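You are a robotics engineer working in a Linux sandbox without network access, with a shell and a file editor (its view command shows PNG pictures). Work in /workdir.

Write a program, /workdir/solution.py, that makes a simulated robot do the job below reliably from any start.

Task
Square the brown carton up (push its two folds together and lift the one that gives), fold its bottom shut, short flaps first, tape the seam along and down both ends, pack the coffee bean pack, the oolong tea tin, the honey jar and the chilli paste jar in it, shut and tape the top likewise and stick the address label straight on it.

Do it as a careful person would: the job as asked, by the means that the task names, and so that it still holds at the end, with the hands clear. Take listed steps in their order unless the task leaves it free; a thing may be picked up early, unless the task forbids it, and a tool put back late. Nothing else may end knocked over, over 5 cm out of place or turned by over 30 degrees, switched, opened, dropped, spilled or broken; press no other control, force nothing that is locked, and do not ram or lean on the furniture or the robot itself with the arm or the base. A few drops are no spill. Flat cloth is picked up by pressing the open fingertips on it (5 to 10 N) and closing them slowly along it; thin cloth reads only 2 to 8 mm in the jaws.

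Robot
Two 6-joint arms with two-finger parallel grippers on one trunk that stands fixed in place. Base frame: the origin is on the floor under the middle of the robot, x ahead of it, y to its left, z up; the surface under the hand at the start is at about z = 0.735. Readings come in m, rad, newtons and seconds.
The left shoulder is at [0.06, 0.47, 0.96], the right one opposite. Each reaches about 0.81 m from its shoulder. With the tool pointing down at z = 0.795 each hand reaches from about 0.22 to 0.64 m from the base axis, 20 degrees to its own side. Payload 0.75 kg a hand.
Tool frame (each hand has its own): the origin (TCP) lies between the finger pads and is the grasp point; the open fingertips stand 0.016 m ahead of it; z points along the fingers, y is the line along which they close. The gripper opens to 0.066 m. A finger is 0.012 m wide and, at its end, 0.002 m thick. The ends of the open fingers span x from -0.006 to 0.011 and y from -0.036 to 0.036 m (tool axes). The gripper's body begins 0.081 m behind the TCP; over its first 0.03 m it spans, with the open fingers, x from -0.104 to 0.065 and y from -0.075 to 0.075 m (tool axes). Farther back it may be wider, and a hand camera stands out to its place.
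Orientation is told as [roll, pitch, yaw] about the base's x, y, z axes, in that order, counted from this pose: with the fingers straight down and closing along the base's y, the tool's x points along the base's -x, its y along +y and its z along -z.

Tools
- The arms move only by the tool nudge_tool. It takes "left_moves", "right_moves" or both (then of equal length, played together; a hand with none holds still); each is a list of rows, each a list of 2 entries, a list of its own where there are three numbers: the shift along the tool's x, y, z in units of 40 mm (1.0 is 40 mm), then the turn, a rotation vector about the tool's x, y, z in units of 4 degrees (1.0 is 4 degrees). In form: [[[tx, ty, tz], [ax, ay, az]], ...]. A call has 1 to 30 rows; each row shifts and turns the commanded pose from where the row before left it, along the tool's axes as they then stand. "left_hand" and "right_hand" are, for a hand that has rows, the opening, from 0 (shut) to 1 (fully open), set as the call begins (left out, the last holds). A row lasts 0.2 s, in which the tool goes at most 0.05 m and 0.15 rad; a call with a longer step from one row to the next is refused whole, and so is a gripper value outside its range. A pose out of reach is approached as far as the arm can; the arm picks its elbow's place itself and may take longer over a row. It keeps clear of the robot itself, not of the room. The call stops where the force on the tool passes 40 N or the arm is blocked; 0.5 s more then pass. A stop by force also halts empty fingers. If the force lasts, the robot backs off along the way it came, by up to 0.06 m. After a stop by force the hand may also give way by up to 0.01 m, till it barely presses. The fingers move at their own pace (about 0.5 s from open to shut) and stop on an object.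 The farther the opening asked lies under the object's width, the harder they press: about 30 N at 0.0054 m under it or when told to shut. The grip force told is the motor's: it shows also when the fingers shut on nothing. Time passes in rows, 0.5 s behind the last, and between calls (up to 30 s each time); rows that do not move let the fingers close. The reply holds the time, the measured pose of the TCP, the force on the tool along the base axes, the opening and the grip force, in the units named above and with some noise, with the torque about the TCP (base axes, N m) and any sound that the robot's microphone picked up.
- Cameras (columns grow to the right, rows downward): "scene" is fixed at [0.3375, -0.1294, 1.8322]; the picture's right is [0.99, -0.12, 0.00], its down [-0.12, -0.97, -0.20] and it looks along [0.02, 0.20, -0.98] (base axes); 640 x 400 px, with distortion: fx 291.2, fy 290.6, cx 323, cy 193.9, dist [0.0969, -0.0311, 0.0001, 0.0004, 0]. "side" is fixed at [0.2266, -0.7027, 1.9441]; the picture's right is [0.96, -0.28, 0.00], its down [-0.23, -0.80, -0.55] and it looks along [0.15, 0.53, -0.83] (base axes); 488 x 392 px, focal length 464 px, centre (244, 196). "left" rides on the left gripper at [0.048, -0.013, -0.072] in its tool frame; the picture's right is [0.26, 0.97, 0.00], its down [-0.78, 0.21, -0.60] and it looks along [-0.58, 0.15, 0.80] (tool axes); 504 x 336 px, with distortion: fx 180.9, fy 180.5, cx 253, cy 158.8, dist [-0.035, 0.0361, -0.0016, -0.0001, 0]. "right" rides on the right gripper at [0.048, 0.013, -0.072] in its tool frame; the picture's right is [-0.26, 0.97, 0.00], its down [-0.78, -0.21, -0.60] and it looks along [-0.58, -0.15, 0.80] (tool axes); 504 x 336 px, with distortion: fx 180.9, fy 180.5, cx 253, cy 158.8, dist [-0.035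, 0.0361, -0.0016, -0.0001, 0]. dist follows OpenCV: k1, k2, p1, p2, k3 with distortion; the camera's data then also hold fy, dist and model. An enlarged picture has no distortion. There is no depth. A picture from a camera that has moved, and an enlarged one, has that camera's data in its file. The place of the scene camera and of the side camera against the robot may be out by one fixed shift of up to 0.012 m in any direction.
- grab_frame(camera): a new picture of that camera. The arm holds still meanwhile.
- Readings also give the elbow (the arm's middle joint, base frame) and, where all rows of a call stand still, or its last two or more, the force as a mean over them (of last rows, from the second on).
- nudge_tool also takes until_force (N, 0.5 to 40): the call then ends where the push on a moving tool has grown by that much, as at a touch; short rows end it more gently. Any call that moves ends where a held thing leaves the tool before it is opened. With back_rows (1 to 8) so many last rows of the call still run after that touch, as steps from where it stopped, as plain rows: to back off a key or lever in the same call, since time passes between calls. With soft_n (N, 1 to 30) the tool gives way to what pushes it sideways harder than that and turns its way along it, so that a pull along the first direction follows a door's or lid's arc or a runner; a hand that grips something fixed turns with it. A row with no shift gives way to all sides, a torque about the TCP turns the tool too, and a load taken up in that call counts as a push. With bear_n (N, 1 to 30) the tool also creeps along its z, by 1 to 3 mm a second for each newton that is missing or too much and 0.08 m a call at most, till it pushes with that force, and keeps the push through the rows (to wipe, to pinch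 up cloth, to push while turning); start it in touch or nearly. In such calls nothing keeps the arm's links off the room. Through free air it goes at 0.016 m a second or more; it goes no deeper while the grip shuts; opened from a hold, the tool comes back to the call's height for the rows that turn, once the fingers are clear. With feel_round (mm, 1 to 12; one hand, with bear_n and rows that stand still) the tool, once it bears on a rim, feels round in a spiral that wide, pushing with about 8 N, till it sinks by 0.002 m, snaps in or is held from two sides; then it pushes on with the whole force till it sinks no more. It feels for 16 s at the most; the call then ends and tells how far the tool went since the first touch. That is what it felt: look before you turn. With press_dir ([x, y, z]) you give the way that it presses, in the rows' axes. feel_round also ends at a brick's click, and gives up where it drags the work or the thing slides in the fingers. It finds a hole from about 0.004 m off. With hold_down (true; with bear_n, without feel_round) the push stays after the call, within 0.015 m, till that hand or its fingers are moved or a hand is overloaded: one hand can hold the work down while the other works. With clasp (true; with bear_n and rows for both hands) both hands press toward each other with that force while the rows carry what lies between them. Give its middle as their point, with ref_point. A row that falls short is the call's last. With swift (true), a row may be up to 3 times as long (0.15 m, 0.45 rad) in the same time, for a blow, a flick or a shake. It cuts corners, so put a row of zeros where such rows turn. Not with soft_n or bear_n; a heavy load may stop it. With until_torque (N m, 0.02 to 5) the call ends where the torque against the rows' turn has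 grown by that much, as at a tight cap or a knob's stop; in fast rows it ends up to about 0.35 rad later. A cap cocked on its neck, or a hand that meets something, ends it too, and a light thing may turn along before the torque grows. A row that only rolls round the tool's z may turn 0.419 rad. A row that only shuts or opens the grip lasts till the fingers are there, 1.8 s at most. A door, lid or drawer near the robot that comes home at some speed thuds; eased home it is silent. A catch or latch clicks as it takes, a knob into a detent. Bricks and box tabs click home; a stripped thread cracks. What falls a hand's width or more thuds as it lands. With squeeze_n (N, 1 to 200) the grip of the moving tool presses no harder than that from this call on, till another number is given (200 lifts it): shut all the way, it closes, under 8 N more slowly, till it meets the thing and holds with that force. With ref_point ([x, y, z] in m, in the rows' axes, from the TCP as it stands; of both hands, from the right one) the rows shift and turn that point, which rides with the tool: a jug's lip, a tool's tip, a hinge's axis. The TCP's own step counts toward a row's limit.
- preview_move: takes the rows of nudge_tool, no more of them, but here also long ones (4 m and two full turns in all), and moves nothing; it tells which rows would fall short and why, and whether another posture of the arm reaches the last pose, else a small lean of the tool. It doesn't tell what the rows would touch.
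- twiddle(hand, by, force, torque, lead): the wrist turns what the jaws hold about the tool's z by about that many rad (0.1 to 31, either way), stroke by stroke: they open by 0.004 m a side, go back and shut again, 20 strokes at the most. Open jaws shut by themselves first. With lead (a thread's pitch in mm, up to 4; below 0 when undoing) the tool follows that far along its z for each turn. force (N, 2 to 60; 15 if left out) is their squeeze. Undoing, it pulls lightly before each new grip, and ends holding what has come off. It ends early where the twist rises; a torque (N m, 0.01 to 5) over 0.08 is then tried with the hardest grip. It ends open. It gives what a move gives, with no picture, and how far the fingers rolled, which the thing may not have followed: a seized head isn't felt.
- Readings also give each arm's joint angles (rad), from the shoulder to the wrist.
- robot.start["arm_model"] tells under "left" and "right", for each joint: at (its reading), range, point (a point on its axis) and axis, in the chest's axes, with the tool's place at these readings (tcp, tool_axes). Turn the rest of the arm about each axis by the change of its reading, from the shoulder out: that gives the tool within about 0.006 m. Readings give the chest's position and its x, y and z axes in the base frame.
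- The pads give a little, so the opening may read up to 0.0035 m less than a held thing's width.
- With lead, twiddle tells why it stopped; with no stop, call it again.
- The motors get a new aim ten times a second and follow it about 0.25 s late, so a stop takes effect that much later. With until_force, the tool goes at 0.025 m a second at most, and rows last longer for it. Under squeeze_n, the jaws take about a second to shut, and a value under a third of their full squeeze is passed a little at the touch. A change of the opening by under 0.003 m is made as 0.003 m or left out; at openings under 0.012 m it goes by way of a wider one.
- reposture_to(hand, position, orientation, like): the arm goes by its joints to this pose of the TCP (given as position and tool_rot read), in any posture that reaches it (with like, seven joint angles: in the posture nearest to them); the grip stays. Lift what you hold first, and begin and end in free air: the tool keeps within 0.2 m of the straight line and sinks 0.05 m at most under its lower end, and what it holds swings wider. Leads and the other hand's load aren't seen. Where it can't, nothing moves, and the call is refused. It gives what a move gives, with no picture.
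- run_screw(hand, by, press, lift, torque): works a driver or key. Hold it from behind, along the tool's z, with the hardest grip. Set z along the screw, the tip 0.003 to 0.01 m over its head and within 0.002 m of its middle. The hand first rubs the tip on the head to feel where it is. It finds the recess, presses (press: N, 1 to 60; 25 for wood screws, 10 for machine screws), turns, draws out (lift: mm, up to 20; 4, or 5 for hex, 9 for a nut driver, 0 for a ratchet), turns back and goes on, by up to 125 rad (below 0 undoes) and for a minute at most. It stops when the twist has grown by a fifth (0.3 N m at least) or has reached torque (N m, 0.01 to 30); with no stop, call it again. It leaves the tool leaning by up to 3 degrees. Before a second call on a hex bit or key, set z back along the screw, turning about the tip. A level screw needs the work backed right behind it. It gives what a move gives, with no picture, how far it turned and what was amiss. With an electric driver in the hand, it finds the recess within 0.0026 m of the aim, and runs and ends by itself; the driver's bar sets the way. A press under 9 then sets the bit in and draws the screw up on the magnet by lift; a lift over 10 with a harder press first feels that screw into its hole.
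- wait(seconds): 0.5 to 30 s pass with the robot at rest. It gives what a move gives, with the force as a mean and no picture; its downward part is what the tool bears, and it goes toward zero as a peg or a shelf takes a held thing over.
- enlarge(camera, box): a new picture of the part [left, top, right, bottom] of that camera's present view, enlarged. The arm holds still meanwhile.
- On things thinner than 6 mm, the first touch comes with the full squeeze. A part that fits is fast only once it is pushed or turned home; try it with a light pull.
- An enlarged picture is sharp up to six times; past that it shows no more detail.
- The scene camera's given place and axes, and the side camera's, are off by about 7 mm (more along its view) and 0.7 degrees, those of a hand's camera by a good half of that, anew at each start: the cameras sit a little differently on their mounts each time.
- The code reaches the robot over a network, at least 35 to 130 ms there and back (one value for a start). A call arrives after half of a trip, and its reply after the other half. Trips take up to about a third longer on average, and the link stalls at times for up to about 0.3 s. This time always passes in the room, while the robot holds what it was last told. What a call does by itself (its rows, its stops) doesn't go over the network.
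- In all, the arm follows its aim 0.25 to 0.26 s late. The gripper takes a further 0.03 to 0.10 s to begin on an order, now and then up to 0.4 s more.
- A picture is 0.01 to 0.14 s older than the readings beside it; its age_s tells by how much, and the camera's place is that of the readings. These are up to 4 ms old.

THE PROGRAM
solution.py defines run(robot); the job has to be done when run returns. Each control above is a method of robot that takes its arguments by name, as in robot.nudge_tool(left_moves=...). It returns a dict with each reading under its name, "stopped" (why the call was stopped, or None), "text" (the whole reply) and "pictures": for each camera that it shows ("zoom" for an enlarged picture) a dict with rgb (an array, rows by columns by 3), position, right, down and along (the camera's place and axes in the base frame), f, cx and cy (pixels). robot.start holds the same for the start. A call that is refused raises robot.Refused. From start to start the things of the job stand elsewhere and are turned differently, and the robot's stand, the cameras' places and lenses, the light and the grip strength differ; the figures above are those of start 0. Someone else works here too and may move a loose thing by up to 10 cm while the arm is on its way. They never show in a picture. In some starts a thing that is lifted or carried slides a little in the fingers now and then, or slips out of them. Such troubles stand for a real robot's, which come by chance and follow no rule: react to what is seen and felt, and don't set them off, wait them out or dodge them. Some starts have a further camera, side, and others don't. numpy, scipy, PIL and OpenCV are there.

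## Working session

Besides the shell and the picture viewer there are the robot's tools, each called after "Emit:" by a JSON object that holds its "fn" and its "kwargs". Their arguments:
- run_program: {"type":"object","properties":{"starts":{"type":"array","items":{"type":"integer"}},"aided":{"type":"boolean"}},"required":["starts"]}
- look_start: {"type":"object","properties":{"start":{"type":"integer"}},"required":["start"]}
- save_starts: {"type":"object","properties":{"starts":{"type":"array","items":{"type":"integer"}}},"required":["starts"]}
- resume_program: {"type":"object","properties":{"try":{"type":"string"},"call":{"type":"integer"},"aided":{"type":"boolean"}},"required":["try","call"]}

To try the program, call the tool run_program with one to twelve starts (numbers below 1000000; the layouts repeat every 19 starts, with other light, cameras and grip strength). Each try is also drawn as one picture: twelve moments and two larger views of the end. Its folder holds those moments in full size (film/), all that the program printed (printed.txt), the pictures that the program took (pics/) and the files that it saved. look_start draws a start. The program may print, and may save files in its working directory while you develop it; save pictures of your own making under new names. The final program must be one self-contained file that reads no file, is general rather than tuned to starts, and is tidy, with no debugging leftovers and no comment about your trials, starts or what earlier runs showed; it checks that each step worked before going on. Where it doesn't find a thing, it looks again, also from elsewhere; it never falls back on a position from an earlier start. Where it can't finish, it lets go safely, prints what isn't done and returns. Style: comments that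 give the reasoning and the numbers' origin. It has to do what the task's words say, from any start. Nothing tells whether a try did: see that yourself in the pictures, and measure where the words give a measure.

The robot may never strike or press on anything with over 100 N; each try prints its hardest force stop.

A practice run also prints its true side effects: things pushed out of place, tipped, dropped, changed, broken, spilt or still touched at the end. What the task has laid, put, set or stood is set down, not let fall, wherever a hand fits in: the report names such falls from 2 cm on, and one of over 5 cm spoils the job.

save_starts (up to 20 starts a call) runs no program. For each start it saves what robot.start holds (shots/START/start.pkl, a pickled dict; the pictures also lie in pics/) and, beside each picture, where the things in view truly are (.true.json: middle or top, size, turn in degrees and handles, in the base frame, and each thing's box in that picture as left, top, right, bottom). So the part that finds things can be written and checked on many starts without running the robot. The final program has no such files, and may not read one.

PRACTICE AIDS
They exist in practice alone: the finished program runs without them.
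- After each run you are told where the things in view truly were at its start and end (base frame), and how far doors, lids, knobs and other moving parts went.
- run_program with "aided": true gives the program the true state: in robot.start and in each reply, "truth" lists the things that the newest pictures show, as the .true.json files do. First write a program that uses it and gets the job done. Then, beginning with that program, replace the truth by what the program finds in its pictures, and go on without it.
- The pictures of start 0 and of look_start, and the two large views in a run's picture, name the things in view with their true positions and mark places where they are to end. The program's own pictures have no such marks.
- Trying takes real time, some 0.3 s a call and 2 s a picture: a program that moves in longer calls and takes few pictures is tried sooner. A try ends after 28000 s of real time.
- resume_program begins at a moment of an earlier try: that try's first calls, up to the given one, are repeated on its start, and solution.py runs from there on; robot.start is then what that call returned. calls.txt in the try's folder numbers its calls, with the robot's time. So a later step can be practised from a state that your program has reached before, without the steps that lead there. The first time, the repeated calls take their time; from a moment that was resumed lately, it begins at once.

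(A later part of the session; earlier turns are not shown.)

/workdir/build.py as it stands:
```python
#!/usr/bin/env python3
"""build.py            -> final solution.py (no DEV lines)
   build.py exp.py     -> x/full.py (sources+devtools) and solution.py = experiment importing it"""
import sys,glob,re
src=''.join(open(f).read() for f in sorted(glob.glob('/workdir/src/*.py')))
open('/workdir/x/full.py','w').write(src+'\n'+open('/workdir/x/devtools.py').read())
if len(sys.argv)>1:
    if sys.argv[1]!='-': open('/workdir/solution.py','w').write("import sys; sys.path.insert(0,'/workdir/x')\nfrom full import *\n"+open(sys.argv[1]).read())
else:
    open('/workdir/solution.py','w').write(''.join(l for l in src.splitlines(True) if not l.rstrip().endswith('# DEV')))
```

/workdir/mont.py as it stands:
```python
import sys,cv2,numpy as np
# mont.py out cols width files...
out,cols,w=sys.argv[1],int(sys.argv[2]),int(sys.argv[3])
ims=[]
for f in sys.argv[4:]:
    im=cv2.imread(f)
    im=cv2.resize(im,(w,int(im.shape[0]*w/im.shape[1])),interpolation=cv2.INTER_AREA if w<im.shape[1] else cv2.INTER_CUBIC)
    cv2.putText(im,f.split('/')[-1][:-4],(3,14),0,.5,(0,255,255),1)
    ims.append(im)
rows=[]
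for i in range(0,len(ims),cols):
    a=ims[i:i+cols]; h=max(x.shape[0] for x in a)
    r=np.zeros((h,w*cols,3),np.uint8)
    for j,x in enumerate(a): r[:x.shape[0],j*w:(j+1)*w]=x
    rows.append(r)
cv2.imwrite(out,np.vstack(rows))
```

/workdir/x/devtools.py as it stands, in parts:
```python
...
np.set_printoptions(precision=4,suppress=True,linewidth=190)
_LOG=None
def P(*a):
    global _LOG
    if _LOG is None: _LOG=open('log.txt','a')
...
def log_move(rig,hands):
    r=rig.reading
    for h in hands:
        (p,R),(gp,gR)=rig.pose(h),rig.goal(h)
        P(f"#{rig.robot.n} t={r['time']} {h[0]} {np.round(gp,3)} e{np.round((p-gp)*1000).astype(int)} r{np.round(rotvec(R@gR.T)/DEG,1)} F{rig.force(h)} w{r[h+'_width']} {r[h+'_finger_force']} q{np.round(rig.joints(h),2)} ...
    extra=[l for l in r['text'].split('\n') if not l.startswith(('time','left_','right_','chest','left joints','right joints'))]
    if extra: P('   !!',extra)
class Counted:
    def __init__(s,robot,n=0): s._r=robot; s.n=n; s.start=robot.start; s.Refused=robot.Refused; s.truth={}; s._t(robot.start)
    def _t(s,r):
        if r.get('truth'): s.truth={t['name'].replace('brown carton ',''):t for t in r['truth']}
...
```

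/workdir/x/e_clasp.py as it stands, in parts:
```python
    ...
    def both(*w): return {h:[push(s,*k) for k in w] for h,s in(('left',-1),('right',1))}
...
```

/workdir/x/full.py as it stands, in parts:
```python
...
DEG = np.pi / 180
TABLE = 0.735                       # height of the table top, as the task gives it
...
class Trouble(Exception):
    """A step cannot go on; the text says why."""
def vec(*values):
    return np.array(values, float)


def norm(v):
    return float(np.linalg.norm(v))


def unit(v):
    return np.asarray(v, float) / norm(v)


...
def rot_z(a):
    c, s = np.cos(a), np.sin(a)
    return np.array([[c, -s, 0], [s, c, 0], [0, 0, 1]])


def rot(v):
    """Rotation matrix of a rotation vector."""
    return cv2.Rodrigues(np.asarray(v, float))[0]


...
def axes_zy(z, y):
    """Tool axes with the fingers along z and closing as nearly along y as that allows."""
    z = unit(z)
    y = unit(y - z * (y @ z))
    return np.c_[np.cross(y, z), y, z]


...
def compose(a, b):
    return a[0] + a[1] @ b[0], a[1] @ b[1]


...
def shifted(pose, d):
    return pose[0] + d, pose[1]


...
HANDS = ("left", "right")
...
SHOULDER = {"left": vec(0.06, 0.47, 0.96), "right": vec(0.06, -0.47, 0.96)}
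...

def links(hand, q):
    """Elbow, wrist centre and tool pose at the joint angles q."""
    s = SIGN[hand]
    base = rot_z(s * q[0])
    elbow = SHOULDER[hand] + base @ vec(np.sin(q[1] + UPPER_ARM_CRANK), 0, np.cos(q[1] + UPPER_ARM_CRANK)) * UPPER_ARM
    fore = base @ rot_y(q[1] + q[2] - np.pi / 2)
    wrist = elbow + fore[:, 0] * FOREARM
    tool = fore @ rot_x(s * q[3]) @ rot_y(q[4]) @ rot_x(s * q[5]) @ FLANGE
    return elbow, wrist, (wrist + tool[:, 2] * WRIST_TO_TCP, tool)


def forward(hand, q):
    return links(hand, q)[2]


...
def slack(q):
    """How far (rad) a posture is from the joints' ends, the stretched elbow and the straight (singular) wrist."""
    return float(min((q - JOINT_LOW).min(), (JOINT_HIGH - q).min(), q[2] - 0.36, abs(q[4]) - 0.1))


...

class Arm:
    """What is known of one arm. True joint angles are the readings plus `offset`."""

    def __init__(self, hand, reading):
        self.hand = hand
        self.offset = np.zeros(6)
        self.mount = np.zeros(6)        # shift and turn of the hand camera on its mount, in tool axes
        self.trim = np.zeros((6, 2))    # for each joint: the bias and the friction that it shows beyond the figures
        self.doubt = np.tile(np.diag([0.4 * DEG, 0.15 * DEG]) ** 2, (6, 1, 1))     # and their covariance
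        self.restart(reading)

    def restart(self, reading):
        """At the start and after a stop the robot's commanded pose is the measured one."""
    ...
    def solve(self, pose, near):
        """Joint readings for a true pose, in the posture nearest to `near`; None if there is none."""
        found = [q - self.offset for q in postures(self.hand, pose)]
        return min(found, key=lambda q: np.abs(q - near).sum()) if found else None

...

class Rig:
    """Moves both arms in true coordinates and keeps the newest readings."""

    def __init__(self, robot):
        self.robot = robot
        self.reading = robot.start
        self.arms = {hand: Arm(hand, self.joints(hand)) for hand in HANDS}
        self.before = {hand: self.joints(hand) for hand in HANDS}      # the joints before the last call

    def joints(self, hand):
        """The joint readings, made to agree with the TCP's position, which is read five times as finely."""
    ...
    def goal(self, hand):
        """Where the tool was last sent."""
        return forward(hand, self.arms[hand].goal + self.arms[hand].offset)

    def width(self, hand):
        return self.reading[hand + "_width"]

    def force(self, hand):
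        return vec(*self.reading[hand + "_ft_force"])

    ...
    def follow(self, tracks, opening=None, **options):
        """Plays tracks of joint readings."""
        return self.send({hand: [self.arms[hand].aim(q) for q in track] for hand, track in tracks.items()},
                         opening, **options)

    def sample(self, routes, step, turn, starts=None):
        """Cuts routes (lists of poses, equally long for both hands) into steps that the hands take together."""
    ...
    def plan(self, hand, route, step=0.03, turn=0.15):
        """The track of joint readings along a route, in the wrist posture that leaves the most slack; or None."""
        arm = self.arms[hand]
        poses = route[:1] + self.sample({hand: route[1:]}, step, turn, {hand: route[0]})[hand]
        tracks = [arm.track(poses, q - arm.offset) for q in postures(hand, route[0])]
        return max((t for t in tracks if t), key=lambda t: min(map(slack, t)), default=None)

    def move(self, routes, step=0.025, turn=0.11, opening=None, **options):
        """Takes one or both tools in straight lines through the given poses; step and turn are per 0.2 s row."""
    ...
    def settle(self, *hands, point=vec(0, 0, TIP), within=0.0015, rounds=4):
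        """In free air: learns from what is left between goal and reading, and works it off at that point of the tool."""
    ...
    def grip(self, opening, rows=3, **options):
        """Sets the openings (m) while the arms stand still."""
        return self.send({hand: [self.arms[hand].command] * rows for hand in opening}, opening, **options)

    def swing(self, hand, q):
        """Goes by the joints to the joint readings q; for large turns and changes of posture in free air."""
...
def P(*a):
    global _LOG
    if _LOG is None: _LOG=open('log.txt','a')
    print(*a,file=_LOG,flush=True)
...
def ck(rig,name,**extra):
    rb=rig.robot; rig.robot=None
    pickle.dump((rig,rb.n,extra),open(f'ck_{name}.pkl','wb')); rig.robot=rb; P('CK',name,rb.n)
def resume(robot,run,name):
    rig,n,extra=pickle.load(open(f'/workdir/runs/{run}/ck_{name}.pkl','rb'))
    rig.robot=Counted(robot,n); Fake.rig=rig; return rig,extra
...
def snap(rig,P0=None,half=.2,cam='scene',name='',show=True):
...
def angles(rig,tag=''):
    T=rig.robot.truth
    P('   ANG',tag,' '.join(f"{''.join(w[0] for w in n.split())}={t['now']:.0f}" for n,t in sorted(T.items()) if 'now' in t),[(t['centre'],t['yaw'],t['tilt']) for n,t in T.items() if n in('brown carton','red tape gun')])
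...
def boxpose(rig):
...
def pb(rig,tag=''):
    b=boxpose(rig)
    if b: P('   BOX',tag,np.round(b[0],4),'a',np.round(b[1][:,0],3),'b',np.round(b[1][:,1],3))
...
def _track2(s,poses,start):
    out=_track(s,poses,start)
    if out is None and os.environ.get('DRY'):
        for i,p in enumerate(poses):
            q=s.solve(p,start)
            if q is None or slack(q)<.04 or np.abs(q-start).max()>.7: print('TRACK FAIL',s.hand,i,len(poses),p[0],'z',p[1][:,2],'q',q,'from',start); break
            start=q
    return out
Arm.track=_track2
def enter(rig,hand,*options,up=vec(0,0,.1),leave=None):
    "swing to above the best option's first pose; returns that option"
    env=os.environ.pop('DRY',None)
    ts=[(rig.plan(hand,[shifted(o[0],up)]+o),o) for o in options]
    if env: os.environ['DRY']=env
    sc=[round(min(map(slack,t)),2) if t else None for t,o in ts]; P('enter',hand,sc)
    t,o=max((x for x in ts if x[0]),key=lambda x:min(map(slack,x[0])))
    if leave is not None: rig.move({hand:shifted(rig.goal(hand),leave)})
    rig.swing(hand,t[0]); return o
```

Emit:
{"fn": "resume_program", "kwargs": {"try": "027_start7", "call": 42, "aided": true}}

```text
start 7: the program ran to its end; ended at 101 s after 36 calls; force stops 0; side effects: none; picture: runs/034_start7/film.png
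truly, at the start (base frame, m): brown carton middle [0.361, 0.13, 0.737], turned -91.0 degrees; coffee bean pack middle [0.369, 0.528, 0.779], turned -28.0 degrees; brown carton inside top [0.316, 0.131, 0.813], turned -91.0 degrees; oolong tea tin middle [0.449, 0.486, 0.776], turned -28.0 degrees; honey jar middle [0.327, 0.449, 0.771], turned -28.0 degrees; chilli paste jar middle [0.406, 0.406, 0.765], turned -28.0 degrees; address label middle [0.394, -0.356, 0.81], turned -90.0 degrees; label feeder middle [0.42, -0.356, 0.772], turned -90.0 degrees; red tape gun middle [0.419, -0.195, 0.764], turned 4.0 degrees; flat produce tray middle [0.388, 0.467, 0.742], turned -28.0 degrees; brown carton left bottom flap middle [0.276, 0.166, 0.743], turned to 0.0 degrees (shut 90.0, open 0.0); brown carton left wall middle [0.361, 0.165, 0.743], turned to 2.0 degrees (shut 90.0, open 0.0); brown carton front bottom flap middle [0.272, 0.131, 0.737], turned to 0.0 degrees (shut 90.0, open 0.0)
truly, at the end (base frame, m): brown carton middle [0.432, 0.02, 0.737], turned -83.0 degrees; coffee bean pack middle [0.369, 0.528, 0.779], turned -28.0 degrees; oolong tea tin middle [0.449, 0.486, 0.776], turned -28.0 degrees; honey jar middle [0.327, 0.449, 0.771], turned -28.0 degrees; chilli paste jar middle [0.406, 0.406, 0.765], turned -28.0 degrees; address label middle [0.394, -0.356, 0.81], turned -90.0 degrees; brown carton right bottom flap middle [0.362, -0.108, 0.813], turned to 1.3 degrees (shut 90.0, open 0.0); brown carton left wall middle [0.419, 0.124, 0.813], turned to 84.0 degrees (shut 90.0, open 0.0); brown carton left bottom flap middle [0.335, 0.114, 0.813], turned to 0.0 degrees (shut 90.0, open 0.0); brown carton right wall middle [0.446, -0.098, 0.813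], turned to 84.0 degrees (shut 90.0, open 0.0); red tape gun middle [0.435, -0.181, 0.764], turned 12.0 degrees; brown carton left top flap middle [0.504, 0.134, 0.813], turned to 0.0 degrees (shut 90.0, open 0.0); brown carton back bottom flap middle [0.345, -0.006, 0.89], turned to 0.0 degrees (shut 90.0, open 0.0); brown carton right top flap middle [0.53, -0.088, 0.813], turned to 0.2 degrees (shut 90.0, open 0.0); brown carton back wall middle [0.434, 0.005, 0.89], turned to 96.0 degrees (shut 90.0, open 0.0); brown carton front bottom flap middle [0.344, 0.01, 0.737], turned to 0.7 degrees (shut 90.0, open 0.0)
truly, parts that move: brown carton left bottom flap turns from 90 (shut) to 0 (open) degrees: 0 at the start, 0 to 0 on the way, 0 at the end; brown carton left wall turns from 90 (shut) to 0 (open) degrees: 2 at the start, 2 to 92.4 on the way, 84 at the end; brown carton front bottom flap turns from 90 (shut) to 0 (open) degrees: 0 at the start, 0 to 0.7 on the way, 0.7 at the end; brown carton back wall turns from 90 (shut) to 0 (open) degrees: 96.2 at the start, 87.6 to 118.9 on the way, 96 at the end; brown carton back bottom flap turns from 90 (shut) to 0 (open) degrees: 0 at the start, 0 to 0 on the way, 0 at the end; brown carton right wall turns from 90 (shut) to 0 (open) degrees: 83.8 at the start, 61.1 to 92.4 on the way, 84 at the end; brown carton right bottom flap turns from 90 (shut) to 0 (open) degrees: -0 at the start, -0 to 7.6 on the way, 1.3 at the end; brown carton back top flap turns from 90 (shut) to 0 (open) degrees: 0 at the start, 0 to 0 on the way, 0 at the end
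```

```bash
cd /workdir && G="^[^#e]" C=170 N=90 ./L 5 330 | sed 's/array//g'
```

```text
/workdir/runs/034_start7
0.06 {}
   clasp [0.4124 0.0093 0.8136] 88.6 (([ 9., 10., -2.]), ([-4.8, 17.6,  8.4])) (([ 10., -11.,  -0.]), ([ -3.7, -17.7,   6.4]))
   up [0.411  0.0097 0.8135] 89.5 (([  6.,  10., -10.]), ([ 2. , 10. , -3.9])) (([  7., -11.,  -7.]), ([  3. , -11.1,  -4. ]))
0.06 {}
   clasp [0.4173 0.0087 0.8136] 89.3 (([ 9., 10.,  0.]), ([-3.9, 16.8,  6.6])) (([  9., -12.,  -2.]), ([ -3.2, -16.9,   6.7]))
   up [0.4176 0.0093 0.8135] 89.2 (([ 6., 10., -5.]), ([ 1.1, 11.7, -4.2])) (([  7., -11.,  -8.]), ([  1.9, -10.8,  -2.5]))
0.06 {'d0': -45}
   clasp [0.4262 0.0124 0.844 ] 66.9 (([ 2.,  4., -1.]), ([-2. ,  4. ,  1.4])) (([ 1., -3., -3.]), ([-1.4, -3.3,  1.1]))
   up [0.4268 0.0143 0.8472] 62.9 (([-2., -0.,  0.]), ([ 2.1, -0.5, -3.9])) (([-1., -1., -2.]), ([ 1.8, -0.8, -2.7]))
0.06 {'d0': -65}
   clasp [0.4333 0.014  0.8136] 87.3 (([ 7., 10., -0.]), ([-5.5, 14.8,  7.3])) (([ 13., -12.,   3.]), ([ -7.5, -17. ,  25.8]))
   up [0.4305 0.0105 0.8271] 92.4 (([ 7.,  7., -5.]), ([ 2.2,  7. , -4.7])) (([  7., -14., -15.]), ([ 2. , -7.8, -4.4]))
0.06 {'al': 24, 'off': ([0.   , 0.   , 0.025])}
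   clasp [0.4382 0.0153 0.8135] 85.8 (([ 8., 10., -0.]), ([-4.3, 16.8,  5. ])) (([ 12., -12.,  -2.]), ([ -3.5, -16.4,   6.6]))
   up [0.4371 0.0151 0.8334] 85.7 (([ 8., 11., -5.]), ([ 1.9, 11.6, -5.1])) (([ 10., -11.,  -7.]), ([  2.5, -11.8,  -4.3]))
```

```bash
cd /workdir
cat > e1.py <<'E'
import full
SIDES=(('left',-1),('right',1))
def pin(s,g,back=0,e=-1,c=.022,k=1):
    z=-e*Y*np.cos(g*DEG)-Z*np.sin(g*DEG)
    return vec(s*.1118,e*.097,c)-z*back,axes_zy(z,-k*X)
def run(robot):
    rig,ex=resume(robot,'027_start7','square'); full.log_move=lambda *a:None
    C=vec(.4035,.013,.8135); e1=rot_z(-89*DEG)@X; R0=np.c_[e1,np.cross(Z,e1),Z]
    def box(a,at,R=R0): return at,rot(-R[:,0]*a*DEG)@R
    def route(g,back,*w,**k): return {h:[compose(b,pin(s,g,back,**k)) for b in w] for h,s in SIDES}
    E=vec(.32,.013,.862)
    path=[box(*k) for k in((0,C),(0,C+Z*.04),(15,C+Z*.08),(30,C+Z*.1),(45,C+Z*.1-X*.02),(60,C+Z*.1-X*.045),(75,C+Z*.09-X*.065),(90,E+Z*.015))]
    for h in HANDS: enter(rig,h,route(27,.055,path[0])[h]+route(27,0,*path)[h],up=Z*.09)
    rig.move(route(27,.055,path[0]),opening={h:.035 for h in HANDS}); rig.settle(*HANDS)
    rig.move(route(27,0,path[0]),step=.012); rig.settle(*HANDS); rig.grip({h:0 for h in HANDS})
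    rig.move(route(27,0,*path[1:]),step=.015,turn=.08); pb(rig,'air')
    rig.move(route(27,0,box(90,E)),step=.005); pb(rig,'down')
    rig.grip({h:.025 for h in HANDS}); rig.move(route(0,0,box(90,E),c=0)); rig.move(route(-20,0,box(90,E),c=0)); rig.settle(*HANDS); pb(rig,'regrip'); angles(rig)
    rig.grip({h:0 for h in HANDS})
    E2=vec(.45,.05,.862); R1=np.c_[-Y,X,Z]
    rig.move(route(-20,0,box(90,E+Z*.012),box(90,E2+Z*.012,R1)),step=.015); rig.settle(*HANDS); rig.move(route(-20,0,box(90,E2,R1)),step=.005)
    pb(rig,'there'); snap(rig,E2,cam='side')
    B=box(90,E2,R1); ck(rig,'there',B=B)
    # fold pinched short flaps outwards, to find the range
    def fold(s,a,g=-20):
        H=vec(s*.11,-.046,0); R=rot_z(-s*a*DEG); p,A=pin(s,g,c=0)
        return compose(B,(H+R@(p-H),R@A))
    for a in (-30,-55): rig.move({h:[fold(s,a+20),fold(s,a+10),fold(s,a)] for h,s in SIDES},step=.008); angles(rig,a); P(rig.force('left'),rig.force('right'))
    rig.move({h:[fold(s,-45),fold(s,-35)] for h,s in SIDES},step=.008); rig.grip({h:.06 for h in HANDS}); angles(rig,'open'); snap(rig,E2,cam='side')
E
sed -i 's/R=rot_z(-s\*a\*DEG)/R=rot_z(-s*a*DEG)/' e1.py; ./build.py e1.py && ./dry 7; python3 -c "
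import numpy as np
s=1;a=np.radians(30);u=np.array([0,-1.]);c,n=np.cos(-s*a),np.sin(-s*a);print(np.array([[c,-n],[n,c]])@u)"
```

```text
dry ok, rows 93
[-0.5       -0.8660254]
```

Emit:
{"fn": "resume_program", "kwargs": {"try": "027_start7", "call": 42, "aided": true}}

```text
start 7: the program ran to its end; ended at 92 s after 24 calls; force stops 0; side effects: none; picture: runs/035_start7/film.png
truly, at the start (base frame, m): brown carton middle [0.361, 0.13, 0.737], turned -91.0 degrees; coffee bean pack middle [0.369, 0.528, 0.779], turned -28.0 degrees; brown carton inside top [0.316, 0.131, 0.813], turned -91.0 degrees; oolong tea tin middle [0.449, 0.486, 0.776], turned -28.0 degrees; honey jar middle [0.327, 0.449, 0.771], turned -28.0 degrees; chilli paste jar middle [0.406, 0.406, 0.765], turned -28.0 degrees; address label middle [0.394, -0.356, 0.81], turned -90.0 degrees; label feeder middle [0.42, -0.356, 0.772], turned -90.0 degrees; red tape gun middle [0.419, -0.195, 0.764], turned 4.0 degrees; flat produce tray middle [0.388, 0.467, 0.742], turned -28.0 degrees; brown carton left bottom flap middle [0.276, 0.166, 0.743], turned to 0.0 degrees (shut 90.0, open 0.0); brown carton left wall middle [0.361, 0.165, 0.743], turned to 2.0 degrees (shut 90.0, open 0.0); brown carton front bottom flap middle [0.272, 0.131, 0.737], turned to 0.0 degrees (shut 90.0, open 0.0)
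truly, at the end (base frame, m): brown carton middle [0.435, 0.019, 0.737], turned -90.0 degrees; coffee bean pack middle [0.369, 0.528, 0.779], turned -28.0 degrees; oolong tea tin middle [0.449, 0.486, 0.776], turned -28.0 degrees; honey jar middle [0.327, 0.449, 0.771], turned -28.0 degrees; chilli paste jar middle [0.406, 0.406, 0.765], turned -28.0 degrees; address label middle [0.394, -0.356, 0.81], turned -90.0 degrees; brown carton back wall middle [0.435, -0.01, 0.888], turned to 101.0 degrees (shut 90.0, open 0.0); brown carton back top flap middle [0.524, -0.01, 0.888], turned to 0.0 degrees (shut 90.0, open 0.0); brown carton right wall middle [0.435, -0.107, 0.812], turned to 79.0 degrees (shut 90.0, open 0.0); brown carton back bottom flap middle [0.346, -0.01, 0.888], turned to -0.8 degrees (shut 90.0, open 0.0); brown carton left wall middle [0.435, 0.116, 0.813], turned to 79.0 degrees (shut 90.0, open 0.0); brown carton right top flap middle [0.52, -0.107, 0.812], turned to 0.2 degrees (shut 90.0, open 0.0); brown carton right bottom flap middle [0.35, -0.107, 0.812], turned to -0.1 degrees (shut 90.0, open 0.0); brown carton left top flap middle [0.52, 0.116, 0.813], turned to 0.0 degrees (shut 90.0, open 0.0); brown carton left bottom flap middle [0.35, 0.116, 0.813], turned to -0.0 degrees (shut 90.0, open 0.0); red tape gun middle [0.419, -0.198, 0.764], turned 1.0 degrees
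truly, parts that move: brown carton left bottom flap turns from 90 (shut) to 0 (open) degrees: 0 at the start, 0 to 0 on the way, -0 at the end; brown carton left wall turns from 90 (shut) to 0 (open) degrees: 2 at the start, 2 to 83.8 on the way, 79 at the end; brown carton front bottom flap turns from 90 (shut) to 0 (open) degrees: 0 at the start, 0 to 0.4 on the way, 0.4 at the end; brown carton back wall turns from 90 (shut) to 0 (open) degrees: 96.2 at the start, 96.2 to 101 on the way, 101 at the end; brown carton back bottom flap turns from 90 (shut) to 0 (open) degrees: 0 at the start, -0.8 to 0 on the way, -0.8 at the end; brown carton right wall turns from 90 (shut) to 0 (open) degrees: 83.8 at the start, 79 to 83.8 on the way, 79 at the end; brown carton right bottom flap turns from 90 (shut) to 0 (open) degrees: -0 at the start, -0.1 to -0 on the way, -0.1 at the end; brown carton back top flap turns from 90 (shut) to 0 (open) degrees: 0 at the start, 0 to 0 on the way, 0 at the end
```

```bash
cd /workdir && G="^[^#]" C=170 N=90 ./L 2 500 | sed 's/array//g'
```

```text
/workdir/runs/035_start7
enter left [0.37]
enter right [0.26]
   BOX air [0.435  0.0023 0.8123] a [ 0.    -0.999 -0.045] b [1. 0. 0.]
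   BOX down [0.435  0.0023 0.8123] a [ 0.    -0.999 -0.045] b [1. 0. 0.]
   BOX regrip [0.435  0.0035 0.8131] a [-0.006 -0.998 -0.064] b [ 1.    -0.006  0.007]
   ANG  bbf=-1 btf=0 bw=101 fbf=0 lbf=-0 lw=79 rbf=-0 rtf=0 rw=79 [([0.435, 0.019, 0.737], -90.0, 0), ([0.419, -0.198, 0.764], 1.0, 0)]
   BOX there [0.435  0.0023 0.8123] a [ 0.    -0.999 -0.045] b [1. 0. 0.]
   ANG s00_ bbf=-1 btf=0 bw=101 lbf=-0 ltf=0 lw=79 rbf=-0 rtf=0 rw=79 [([0.435, 0.019, 0.737], -90.0, 0), ([0.419, -0.198, 0.764], 1.0, 0)]
CK there 61
   ANG -30 bbf=-1 btf=0 bw=101 lbf=-0 ltf=0 lw=79 rbf=-0 rtf=0 rw=79 [([0.435, 0.019, 0.737], -90.0, 0), ([0.419, -0.198, 0.764], 1.0, 0)]
[ 3.  -2.2 -0.5] [ 3.6  3.7 -0.8]
   ANG -55 bbf=-1 btf=0 bw=101 lbf=-0 ltf=0 lw=79 rbf=-0 rtf=0 rw=79 [([0.435, 0.019, 0.737], -90.0, 0), ([0.419, -0.198, 0.764], 1.0, 0)]
[ 0.6 -0.3  1.4] [0.7 0.1 0.6]
   ANG open bbf=-1 btf=0 bw=101 lbf=-0 ltf=0 lw=79 rbf=-0 rtf=0 rw=79 [([0.435, 0.019, 0.737], -90.0, 0), ([0.419, -0.198, 0.764], 1.0, 0)]
   ANG s01_ bbf=-1 btf=0 bw=101 lbf=-0 ltf=0 lw=79 rbf=-0 rtf=0 rw=79 [([0.435, 0.019, 0.737], -90.0, 0), ([0.419, -0.198, 0.764], 1.0, 0)]
```

View /workdir/v/m.png

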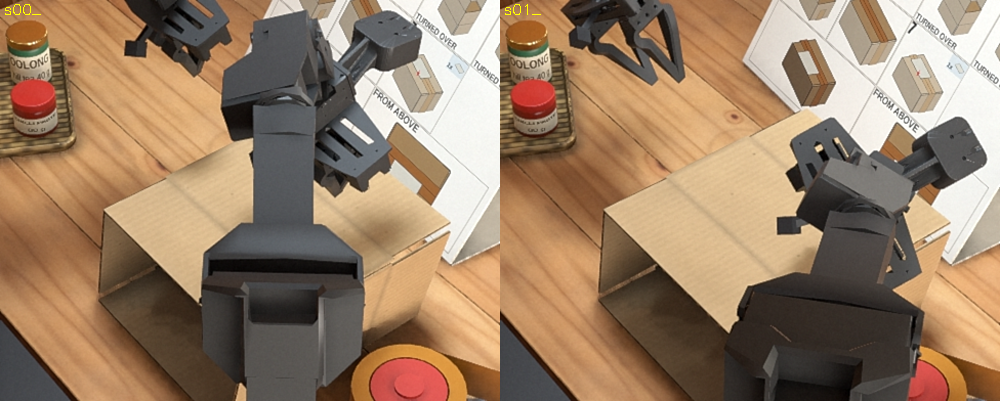

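```bash
cd /workdir && ls runs/035_start7/film; sed -n '43,56p' runs/035_start7/calls.txt | tr '\n' ';'; python3 mont.py v/m.png 2 640 $(ls runs/035_start7/film/* | sed -n '2,5p')
```

```text
00_54s.png
01_59s.png
02_59s.png
03_65s.png
04_72s.png
05_72s.png
06_78s.png
07_78s.png
08_83s.png
09_89s.png
10_89s.png
11_92s.png
43 57.6 s reposture_to;44 59.4 s reposture_to;45 60.7 s nudge_tool;46 61.7 s nudge_tool;47 62.7 s nudge_tool;48 63.6 s nudge_tool;49 64.6 s nudge_tool;50 66.0 s nudge_tool;51 72.2 s nudge_tool;52 73.6 s nudge_tool;53 75.0 s nudge_tool;54 76.5 s nudge_tool;55 77.9 s nudge_tool;56 78.9 s nudge_tool;
```

View /workdir/v/m.png

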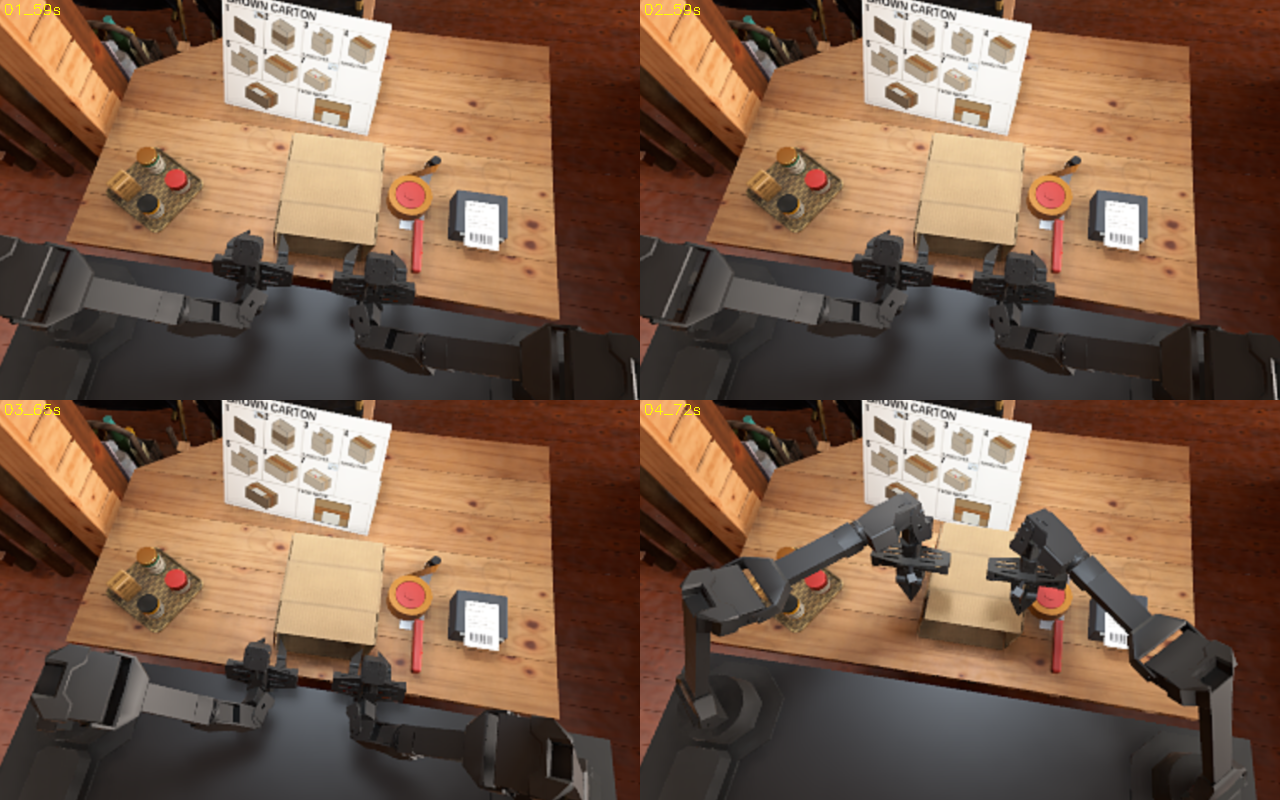

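```bash
cd /workdir && cp e1.py x/e_t1.py && python3 - <<'E'
s=open('src/b_rig.py').read()
s=s.replace('''class Arm:
    """What is known''','''# For planning, a hand is a set of balls [x, y, z, radius] in tool axes, after the task's figures and the hand cameras'
# pictures: one finger (counted from its pad), then the rail, the two camera housings, the motor and the wrist.
FINGER_BALLS = np.array([[0, 0.002, 0.012, 0.005], [0, 0.004, 0, 0.008], [0, 0.009, -0.02, 0.014],
                         [0, 0.014, -0.045, 0.02], [0, 0.016, -0.065, 0.022]])
HAND_BALLS = np.array([[0, y, -0.088, 0.026] for y in (-0.054, -0.018, 0.018, 0.054)] + [
    [0.05, 0, -0.08, 0.022], [-0.045, 0, -0.115, 0.025], [-0.082, 0, -0.125, 0.032],
    [0, 0, -0.125, 0.04], [0, 0, -0.165, 0.036], [0, 0, -0.2, 0.04]])
NO_BALLS = np.zeros((0, 4))


def balls_at(pose, balls):
    return np.c_[pose[0] + balls[:, :3] @ pose[1].T, balls[:, 3]]


def ball_gap(a, b):
    return float((np.linalg.norm(a[:, None, :3] - b[None, :, :3], axis=2) - a[:, None, 3] - b[None, :, 3]).min())


class Room:
    """The things to keep clear of, as boxes (pose, half sizes) by name."""

    def __init__(self):
        self.boxes = {}
        self.put("table", vec(0.6, 0, TABLE - 0.2), np.eye(3), vec(0.8, 1.5, 0.2))
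        self.put("platform", vec(-0.08, 0, 0.8), np.eye(3), vec(0.25, 0.7, 0.08))       # the plate that bears the arms
        self.put("mast", vec(-0.2, 0, 1.2), np.eye(3), vec(0.1, 0.2, 0.5))

    def put(self, name, centre, axes, half):
        self.boxes[name] = centre, axes, half

    def gaps(self, balls, skip=()):
        """For balls of any array shape: the distance of each from the nearest box."""
        out = np.inf
        for name, (centre, axes, half) in self.boxes.items():
            if name not in skip:
                d = np.abs((balls[..., :3] - centre) @ axes) - half
                out = np.minimum(out, np.linalg.norm(np.maximum(d, 0), axis=-1) + np.minimum(d.max(-1), 0))
        return out - balls[..., 3]


class Arm:
    """What is known''')
s=s.replace('''        self.restart(reading)

    def restart''','''        self.load = NO_BALLS            # what the hand carries
        self.restart(reading)

    def restart''')
s=s.replace('''

class Rig:''','''
    def balls(self, q, opening):
        """Hand, load and forearm at the joint readings q."""
        elbow, wrist, tool = links(self.hand, q + self.offset)
        finger = FINGER_BALLS + vec(0, opening / 2, 0, 0)
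        forearm = [[*(wrist + (elbow - wrist) * t), 0.04] for t in (0.2, 0.4, 0.6, 0.8, 1.0)]
        return np.r_[balls_at(tool, np.r_[finger, finger * vec(1, -1, 1, 1), HAND_BALLS, self.load]), forearm]


class Rig:''')
s=s.replace('''        self.reading = robot.start
''','''        self.room = Room()
        self.reading = robot.start
''')
s+='''
    # ------------------------------------------------------------ planning

    def gaps(self, hand, track, skip=(), opening=None):
        """For each posture of a track: how far the arm is from the room's things and, unless skipped, the other arm."""
        opening = self.width(hand) if opening is None else opening
        balls = np.array([self.arms[hand].balls(q, opening) for q in track])
        gaps = self.room.gaps(balls, skip).min(axis=1)
        other = other_hand(hand)
        if other not in skip:
            there = self.arms[other].balls(self.arms[other].goal, self.width(other))
            gaps = np.minimum(gaps, [ball_gap(b, there) for b in balls])
        return gaps

    def merit(self, hand, route, skip=(), opening=None):
        """(merit, track) of a route. 1 is 0.3 rad of slack and 15 mm of room or more; under 0 it does not work."""
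        track = self.plan(hand, route)
        if track is None:
            return -9.0, None
        return min(min(map(slack, track)) / 0.3, self.gaps(hand, track, skip, opening).min() / 0.015, 1.0), track

    def choose(self, options, routes_of, what, skip=(), opening=None):
        """The first option whose routes ({hand: poses}) have full merit, else the best; with its routes and tracks."""
        best = 0.0, None
        for option in options:
            routes, tracks, worst = routes_of(option), {}, 1.0
            for hand, route in routes.items():
                if worst > best[0]:
                    merit, tracks[hand] = self.merit(hand, route, tuple(skip) + tuple(routes), opening)
                    worst = min(worst, merit)
            if worst > best[0]:
                best = worst, (option, routes, tracks)
            if worst == 1.0:
                break
        log_choice(what, best)  # DEV
        if best[1] is None:
            raise Trouble(f"there is no room or reach to {what}")
        return best[1]

    def travel(self, hand, q, skip=()):
        """Takes a hand through free air to the joint readings q: straight if it can, else by the joints and round."""
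        arm = self.arms[hand]
        start, end = self.goal(hand), forward(hand, q + arm.offset)
        ends = self.gaps(hand, [arm.goal, q], skip)

        def margin(track):
            # 30 mm of room are wanted, less near an end that has less itself.
            at = np.array([forward(hand, p + arm.offset)[0] for p in track])
            wanted = np.minimum(0.03, np.minimum(ends[0] + 0.3 * np.linalg.norm(at - start[0], axis=1),
                                                 ends[1] + 0.3 * np.linalg.norm(at - end[0], axis=1)))
            return (self.gaps(hand, track, skip) - wanted).min()

        line = arm.track(self.sample({hand: [end]}, 0.035, 0.12)[hand], arm.goal)
        if line and np.abs(line[-1] - q).max() < 0.01 and min(map(slack, line)) > min(0.2, slack(q), slack(arm.goal)) - 0.02 \\
                and margin(line) > -0.004:
            self.follow({hand: line})
            return
        best = -0.02, None
        for stops in self.detours(hand, q):
            legs = zip([arm.goal] + stops, stops)
            value = margin([p for a, b in legs for p in np.linspace(a, b, int(np.abs(b - a).max() / 0.07) + 2)])
            if value > best[0]:
                best = value, stops
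            if value > -0.004:
                break
        if best[1] is None:
            raise Trouble(f"the {hand} arm finds no free way")
        for stop in best[1]:
            self.swing(hand, stop)

    def detours(self, hand, q):
        """Lists of stops that end at q, the short ones first: none, then over the start, over the end and over both."""
        arm = self.arms[hand]

        def over(p):
            pose = forward(hand, p + arm.offset)
            home = unit((SHOULDER[hand] - pose[0]) * vec(1, 1, 0))
            found = [arm.solve(shifted(pose, Z * up + home * back), p)
                     for up, back in ((0.08, 0), (0.08, 0.08), (0.16, 0.05), (0.16, 0.15), (0.25, 0.15), (0.04, 0.2))]
            return [f for f in found if f is not None and slack(f) > 0.04]

        first, last = over(arm.goal), over(q)
        ways = [[q]] + [[p, q] for p in first + last] + [[a, b, q] for a in first for b in last]
        return sorted(ways, key=lambda way: len(way) + np.abs(np.diff([arm.goal] + way, axis=0))[:, :3].sum())

    def enter(self, options, routes_of, what, skip=(), opening=None):
        """Chooses among routes and takes the hands to their first poses; returns the option and its routes."""
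        option, routes, tracks = self.choose(options, routes_of, what, skip, opening)
        if opening is not None and any(abs(self.width(hand) - opening) > 0.004 for hand in routes):
            self.grip({hand: opening for hand in routes}, rows=1)
        for hand, track in tracks.items():
            self.travel(hand, track[0])
        return option, routes
'''
open('src/b_rig.py','w').write(s)
s=open('src/a_math.py').read()
s=s.replace('''def links(hand, q):''','''def other_hand(hand):
    return "right" if hand == "left" else "left"


def links(hand, q):''')
open('src/a_math.py','w').write(s)
s=open('x/devtools.py').read()
a=s.index("def enter(rig"); s=s[:a]
s+='''def log_choice(what,best): P('   CHOICE',what,round(best[0],2),best[1] and best[1][0])
def devroom(rig,start):
    "room from the true start state"
    import glob
    tr={}
    for f in glob.glob(f'/workdir/shots/{start}/pics/*.true.json'):
        d=json.load(open(f))
        for t in (d if isinstance(d,list) else d.get('things',d)): tr[t['name']]=t
    tr.update({n:t for n,t in rig.robot.truth.items() if 'size' in t})
    rig.room=Room()
    for n,t in tr.items():
        if 'size' in t and 'centre' in t and 'carton' not in n and 'address' not in n: rig.room.put(n,vec(*t['centre']),rot_z(t['yaw']*DEG),vec(*t['size'])/2)
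    rig.room.put('card',vec(tr['label feeder']['centre'][0]+.3,0,.87),np.eye(3),vec(.1,.4,.135))
    for a in rig.arms.values():
        if not hasattr(a,'load'): a.load=NO_BALLS
    return tr
'''
s=s.replace("    if out is None and os.environ.get('DRY'):","    if out is None and os.environ.get('DRY') and sys._getframe(1).f_code.co_name=='move':")
open('x/devtools.py','w').write(s)
E
cat > e1.py <<'E'
import full
SIDES=(('left',-1),('right',1))
def pin(s,g,back=0,e=-1,c=.022,k=1):
    z=-e*Y*np.cos(g*DEG)-Z*np.sin(g*DEG)
    return vec(s*.1118,e*.097,c)-z*back,axes_zy(z,-k*X)
def run(robot):
    rig,ex=resume(robot,'027_start7','square'); full.log_move=lambda *a:None; devroom(rig,7)
    C=vec(.4035,.013,.8135); e1=rot_z(-89*DEG)@X; R0=np.c_[e1,np.cross(Z,e1),Z]
    rig.room.put('carton',C,R0,vec(.12,.127,.079))
    def box(a,at,R=R0): return at,rot(-R[:,0]*a*DEG)@R
    def route(g,back,*w,**k): return {h:[compose(b,pin(s,g,back,**k)) for b in w] for h,s in SIDES}
    E=vec(.32,.013,.862)
    path=[box(*k) for k in((0,C),(0,C+Z*.04),(15,C+Z*.08),(30,C+Z*.1),(45,C+Z*.1-X*.02),(60,C+Z*.1-X*.045),(75,C+Z*.09-X*.065),(90,E+Z*.015))]
    rig.enter([0],lambda o:{h:route(27,.07,path[0])[h]+route(27,0,*path)[h] for h in HANDS},'pinch',skip=('carton','platform'),opening=.035); rig.settle(*HANDS); pb(rig,'entered')
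    rig.move(route(27,0,path[0]),step=.012); rig.settle(*HANDS); rig.grip({h:0 for h in HANDS}); pb(rig,'pinched')
    rig.move(route(27,0,*path[1:]),step=.015,turn=.08); pb(rig,'air')
    if not os.environ.get('DRY') and boxpose(rig)[0][2]<.86: return
    rig.move(route(27,0,box(90,E)),step=.005); pb(rig,'down')
    rig.grip({h:.025 for h in HANDS}); rig.move(route(0,0,box(90,E),c=0)); rig.move(route(-20,0,box(90,E),c=0)); rig.settle(*HANDS); pb(rig,'regrip'); angles(rig)
    rig.grip({h:0 for h in HANDS})
    E2=vec(.45,.05,.862); R1=np.c_[-Y,X,Z]
    rig.move(route(-20,0,box(90,E+Z*.012),box(90,E2+Z*.012,R1),c=0),step=.015); rig.settle(*HANDS); rig.move(route(-20,0,box(90,E2,R1),c=0),step=.005)
    pb(rig,'there'); snap(rig,E2,cam='side')
    B=box(90,E2,R1); ck(rig,'there',B=B)
    # fold pinched short flaps outwards, to find the range
    def fold(s,a,g=-20):
        H=vec(s*.11,-.046,0); R=rot_z(-s*a*DEG); p,A=pin(s,g,c=0)
        return compose(B,(H+R@(p-H),R@A))
    for a in (-30,-55): rig.move({h:[fold(s,a+20),fold(s,a+10),fold(s,a)] for h,s in SIDES},step=.008); angles(rig,a); P(rig.force('left'),rig.force('right'))
    rig.move({h:[fold(s,-45),fold(s,-35)] for h,s in SIDES},step=.008); rig.grip({h:.06 for h in HANDS}); angles(rig,'open'); snap(rig,E2,cam='side')
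E
./build.py e1.py && time ./dry 7; cat /tmp/dry/log.txt | grep CHOICE
```

```text
dry ok, rows 96
   CHOICE pinch 0.88 0
real	0m0.795s
user	0m0.775s
sys	0m0.120s
```

Emit:
{"fn": "resume_program", "kwargs": {"try": "027_start7", "call": 42, "aided": true}}

```text
start 7: the program ran to its end; ended at 71 s after 8 calls; force stops 0; side effects: none; picture: runs/036_start7/film.png
truly, at the start (base frame, m): brown carton middle [0.361, 0.13, 0.737], turned -91.0 degrees; coffee bean pack middle [0.369, 0.528, 0.779], turned -28.0 degrees; brown carton inside top [0.316, 0.131, 0.813], turned -91.0 degrees; oolong tea tin middle [0.449, 0.486, 0.776], turned -28.0 degrees; honey jar middle [0.327, 0.449, 0.771], turned -28.0 degrees; chilli paste jar middle [0.406, 0.406, 0.765], turned -28.0 degrees; address label middle [0.394, -0.356, 0.81], turned -90.0 degrees; label feeder middle [0.42, -0.356, 0.772], turned -90.0 degrees; red tape gun middle [0.419, -0.195, 0.764], turned 4.0 degrees; flat produce tray middle [0.388, 0.467, 0.742], turned -28.0 degrees; brown carton left bottom flap middle [0.276, 0.166, 0.743], turned to 0.0 degrees (shut 90.0, open 0.0); brown carton left wall middle [0.361, 0.165, 0.743], turned to 2.0 degrees (shut 90.0, open 0.0); brown carton front bottom flap middle [0.272, 0.131, 0.737], turned to 0.0 degrees (shut 90.0, open 0.0)
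truly, at the end (base frame, m): brown carton middle [0.42, 0.016, 0.737], turned -86.0 degrees; coffee bean pack middle [0.369, 0.528, 0.779], turned -28.0 degrees; oolong tea tin middle [0.449, 0.486, 0.776], turned -28.0 degrees; honey jar middle [0.327, 0.449, 0.771], turned -28.0 degrees; chilli paste jar middle [0.406, 0.406, 0.765], turned -28.0 degrees; address label middle [0.394, -0.356, 0.81], turned -90.0 degrees; brown carton back bottom flap middle [0.334, -0.023, 0.888], turned to -0.8 degrees (shut 90.0, open 0.0); brown carton back wall middle [0.423, -0.016, 0.887], turned to 102.2 degrees (shut 90.0, open 0.0); brown carton left bottom flap middle [0.328, 0.105, 0.812], turned to 0.1 degrees (shut 90.0, open 0.0); brown carton right bottom flap middle [0.346, -0.118, 0.811], turned to -0.0 degrees (shut 90.0, open 0.0); brown carton left wall middle [0.413, 0.111, 0.812], turned to 77.8 degrees (shut 90.0, open 0.0); brown carton right wall middle [0.43, -0.112, 0.812], turned to 77.8 degrees (shut 90.0, open 0.0); brown carton back top flap middle [0.511, -0.009, 0.887], turned to 0.1 degrees (shut 90.0, open 0.0); brown carton left top flap middle [0.498, 0.118, 0.812], turned to 0.0 degrees (shut 90.0, open 0.0); brown carton right top flap middle [0.515, -0.105, 0.811], turned to 0.2 degrees (shut 90.0, open 0.0); red tape gun middle [0.419, -0.198, 0.764], turned 1.0 degrees
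truly, parts that move: brown carton left bottom flap turns from 90 (shut) to 0 (open) degrees: 0 at the start, 0 to 0.1 on the way, 0.1 at the end; brown carton left wall turns from 90 (shut) to 0 (open) degrees: 2 at the start, 2 to 83.8 on the way, 77.8 at the end; brown carton front bottom flap turns from 90 (shut) to 0 (open) degrees: 0 at the start, 0 to 0.9 on the way, 0.9 at the end; brown carton back wall turns from 90 (shut) to 0 (open) degrees: 96.2 at the start, 96.2 to 102.2 on the way, 102.2 at the end; brown carton back bottom flap turns from 90 (shut) to 0 (open) degrees: 0 at the start, -0.8 to 1.2 on the way, -0.8 at the end; brown carton right wall turns from 90 (shut) to 0 (open) degrees: 83.8 at the start, 77.8 to 83.8 on the way, 77.8 at the end; brown carton right bottom flap turns from 90 (shut) to 0 (open) degrees: -0 at the start, -0 to -0 on the way, -0 at the end; brown carton back top flap turns from 90 (shut) to 0 (open) degrees: 0 at the start, 0 to 0.1 on the way, 0.1 at the end
```

```bash
cd /workdir && G="^[^#]" C=130 N=90 ./L 2 500 | sed 's/array//g'
```

```text
/workdir/runs/036_start7
   CHOICE pinch 0.88 0
   BOX entered [0.4042 0.0103 0.813 ] a [ 0.019 -0.999 -0.033] b [ 1.     0.019 -0.   ]
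   BOX pinched [0.4042 0.0103 0.813 ] a [ 0.019 -0.999 -0.033] b [ 1.     0.019 -0.   ]
   BOX air [ 0.4217 -0.0026  0.8115] a [ 0.077 -0.996 -0.048] b [0.997 0.077 0.   ]
```

View /workdir/v/m.png

```text
The path /workdir/v/m.png does not exist. Please provide a valid path.
```

```bash
cd /workdir && python3 - <<'E'
s=open('x/devtools.py').read()
s=s.replace("    for h in hands:\n        (p,R),(gp,gR)","    extra=[l for l in r['text'].split('\\n') if not l.startswith(('time','left_','right_','chest','left joints','right joints')) and l]\n    if QUIET[0] and not extra: return\n    for h in hands:\n        (p,R),(gp,gR)")
s=s.replace("    extra=[l for l in r['text'].split('\\n') if not l.startswith(('time','left_','right_','chest','left joints','right joints'))]\n","")
s=s.replace("_LOG=None\n","_LOG=None\nQUIET=[False]\n",1)
open('x/devtools.py','w').write(s)
E
sed -i 's/ full.log_move=lambda \*a:None;//' e1.py; ./build.py e1.py; ./dry 7
```

```text
dry ok, rows 96
```

Emit:
{"fn": "resume_program", "kwargs": {"try": "027_start7", "call": 42, "aided": true}}

```text
start 7: the program ran to its end; ended at 97 s after 28 calls; force stops 0; side effects: none; picture: runs/037_start7/film.png
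truly, at the start (base frame, m): brown carton middle [0.361, 0.13, 0.737], turned -91.0 degrees; coffee bean pack middle [0.369, 0.528, 0.779], turned -28.0 degrees; brown carton inside top [0.316, 0.131, 0.813], turned -91.0 degrees; oolong tea tin middle [0.449, 0.486, 0.776], turned -28.0 degrees; honey jar middle [0.327, 0.449, 0.771], turned -28.0 degrees; chilli paste jar middle [0.406, 0.406, 0.765], turned -28.0 degrees; address label middle [0.394, -0.356, 0.81], turned -90.0 degrees; label feeder middle [0.42, -0.356, 0.772], turned -90.0 degrees; red tape gun middle [0.419, -0.195, 0.764], turned 4.0 degrees; flat produce tray middle [0.388, 0.467, 0.742], turned -28.0 degrees; brown carton left bottom flap middle [0.276, 0.166, 0.743], turned to 0.0 degrees (shut 90.0, open 0.0); brown carton left wall middle [0.361, 0.165, 0.743], turned to 2.0 degrees (shut 90.0, open 0.0); brown carton front bottom flap middle [0.272, 0.131, 0.737], turned to 0.0 degrees (shut 90.0, open 0.0)
truly, at the end (base frame, m): brown carton middle [0.362, 0.048, 0.861], turned -90.0 degrees; coffee bean pack middle [0.369, 0.528, 0.779], turned -28.0 degrees; brown carton inside top [0.439, 0.048, 0.906], turned -90.0 degrees; oolong tea tin middle [0.449, 0.486, 0.776], turned -28.0 degrees; honey jar middle [0.327, 0.449, 0.771], turned -28.0 degrees; chilli paste jar middle [0.406, 0.406, 0.765], turned -28.0 degrees; address label middle [0.394, -0.356, 0.81], turned -90.0 degrees; brown carton right bottom flap middle [0.439, -0.08, 0.943], turned to -23.7 degrees (shut 90.0, open 0.0); brown carton left bottom flap middle [0.438, 0.174, 0.943], turned to -23.3 degrees (shut 90.0, open 0.0); brown carton right wall middle [0.44, -0.065, 0.861], turned to 88.8 degrees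 (shut 90.0, open 0.0); brown carton left wall middle [0.438, 0.159, 0.861], turned to 88.8 degrees (shut 90.0, open 0.0); brown carton back bottom flap middle [0.515, 0.046, 0.95], turned to 1.2 degrees (shut 90.0, open 0.0); brown carton front bottom flap middle [0.363, 0.048, 0.95], turned to 0.8 degrees (shut 90.0, open 0.0); brown carton right top flap middle [0.44, -0.065, 0.777], turned to 0.2 degrees (shut 90.0, open 0.0); brown carton left top flap middle [0.438, 0.159, 0.777], turned to 0.0 degrees (shut 90.0, open 0.0); brown carton back wall middle [0.516, 0.046, 0.861], turned to 91.2 degrees (shut 90.0, open 0.0)
truly, parts that move: brown carton left bottom flap turns from 90 (shut) to 0 (open) degrees: 0 at the start, -51.8 to 0.4 on the way, -23.3 at the end; brown carton left wall turns from 90 (shut) to 0 (open) degrees: 2 at the start, 2 to 89.5 on the way, 88.8 at the end; brown carton front bottom flap turns from 90 (shut) to 0 (open) degrees: 0 at the start, 0 to 0.8 on the way, 0.8 at the end; brown carton back wall turns from 90 (shut) to 0 (open) degrees: 96.2 at the start, 90.5 to 98.1 on the way, 91.2 at the end; brown carton back bottom flap turns from 90 (shut) to 0 (open) degrees: 0 at the start, 0 to 1.2 on the way, 1.2 at the end; brown carton right wall turns from 90 (shut) to 0 (open) degrees: 83.8 at the start, 81.9 to 89.5 on the way, 88.8 at the end; brown carton right bottom flap turns from 90 (shut) to 0 (open) degrees: -0 at the start, -52.4 to 0.9 on the way, -23.7 at the end; brown carton back top flap turns from 90 (shut) to 0 (open) degrees: 0 at the start, 0 to 0 on the way, 0 at the end
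```

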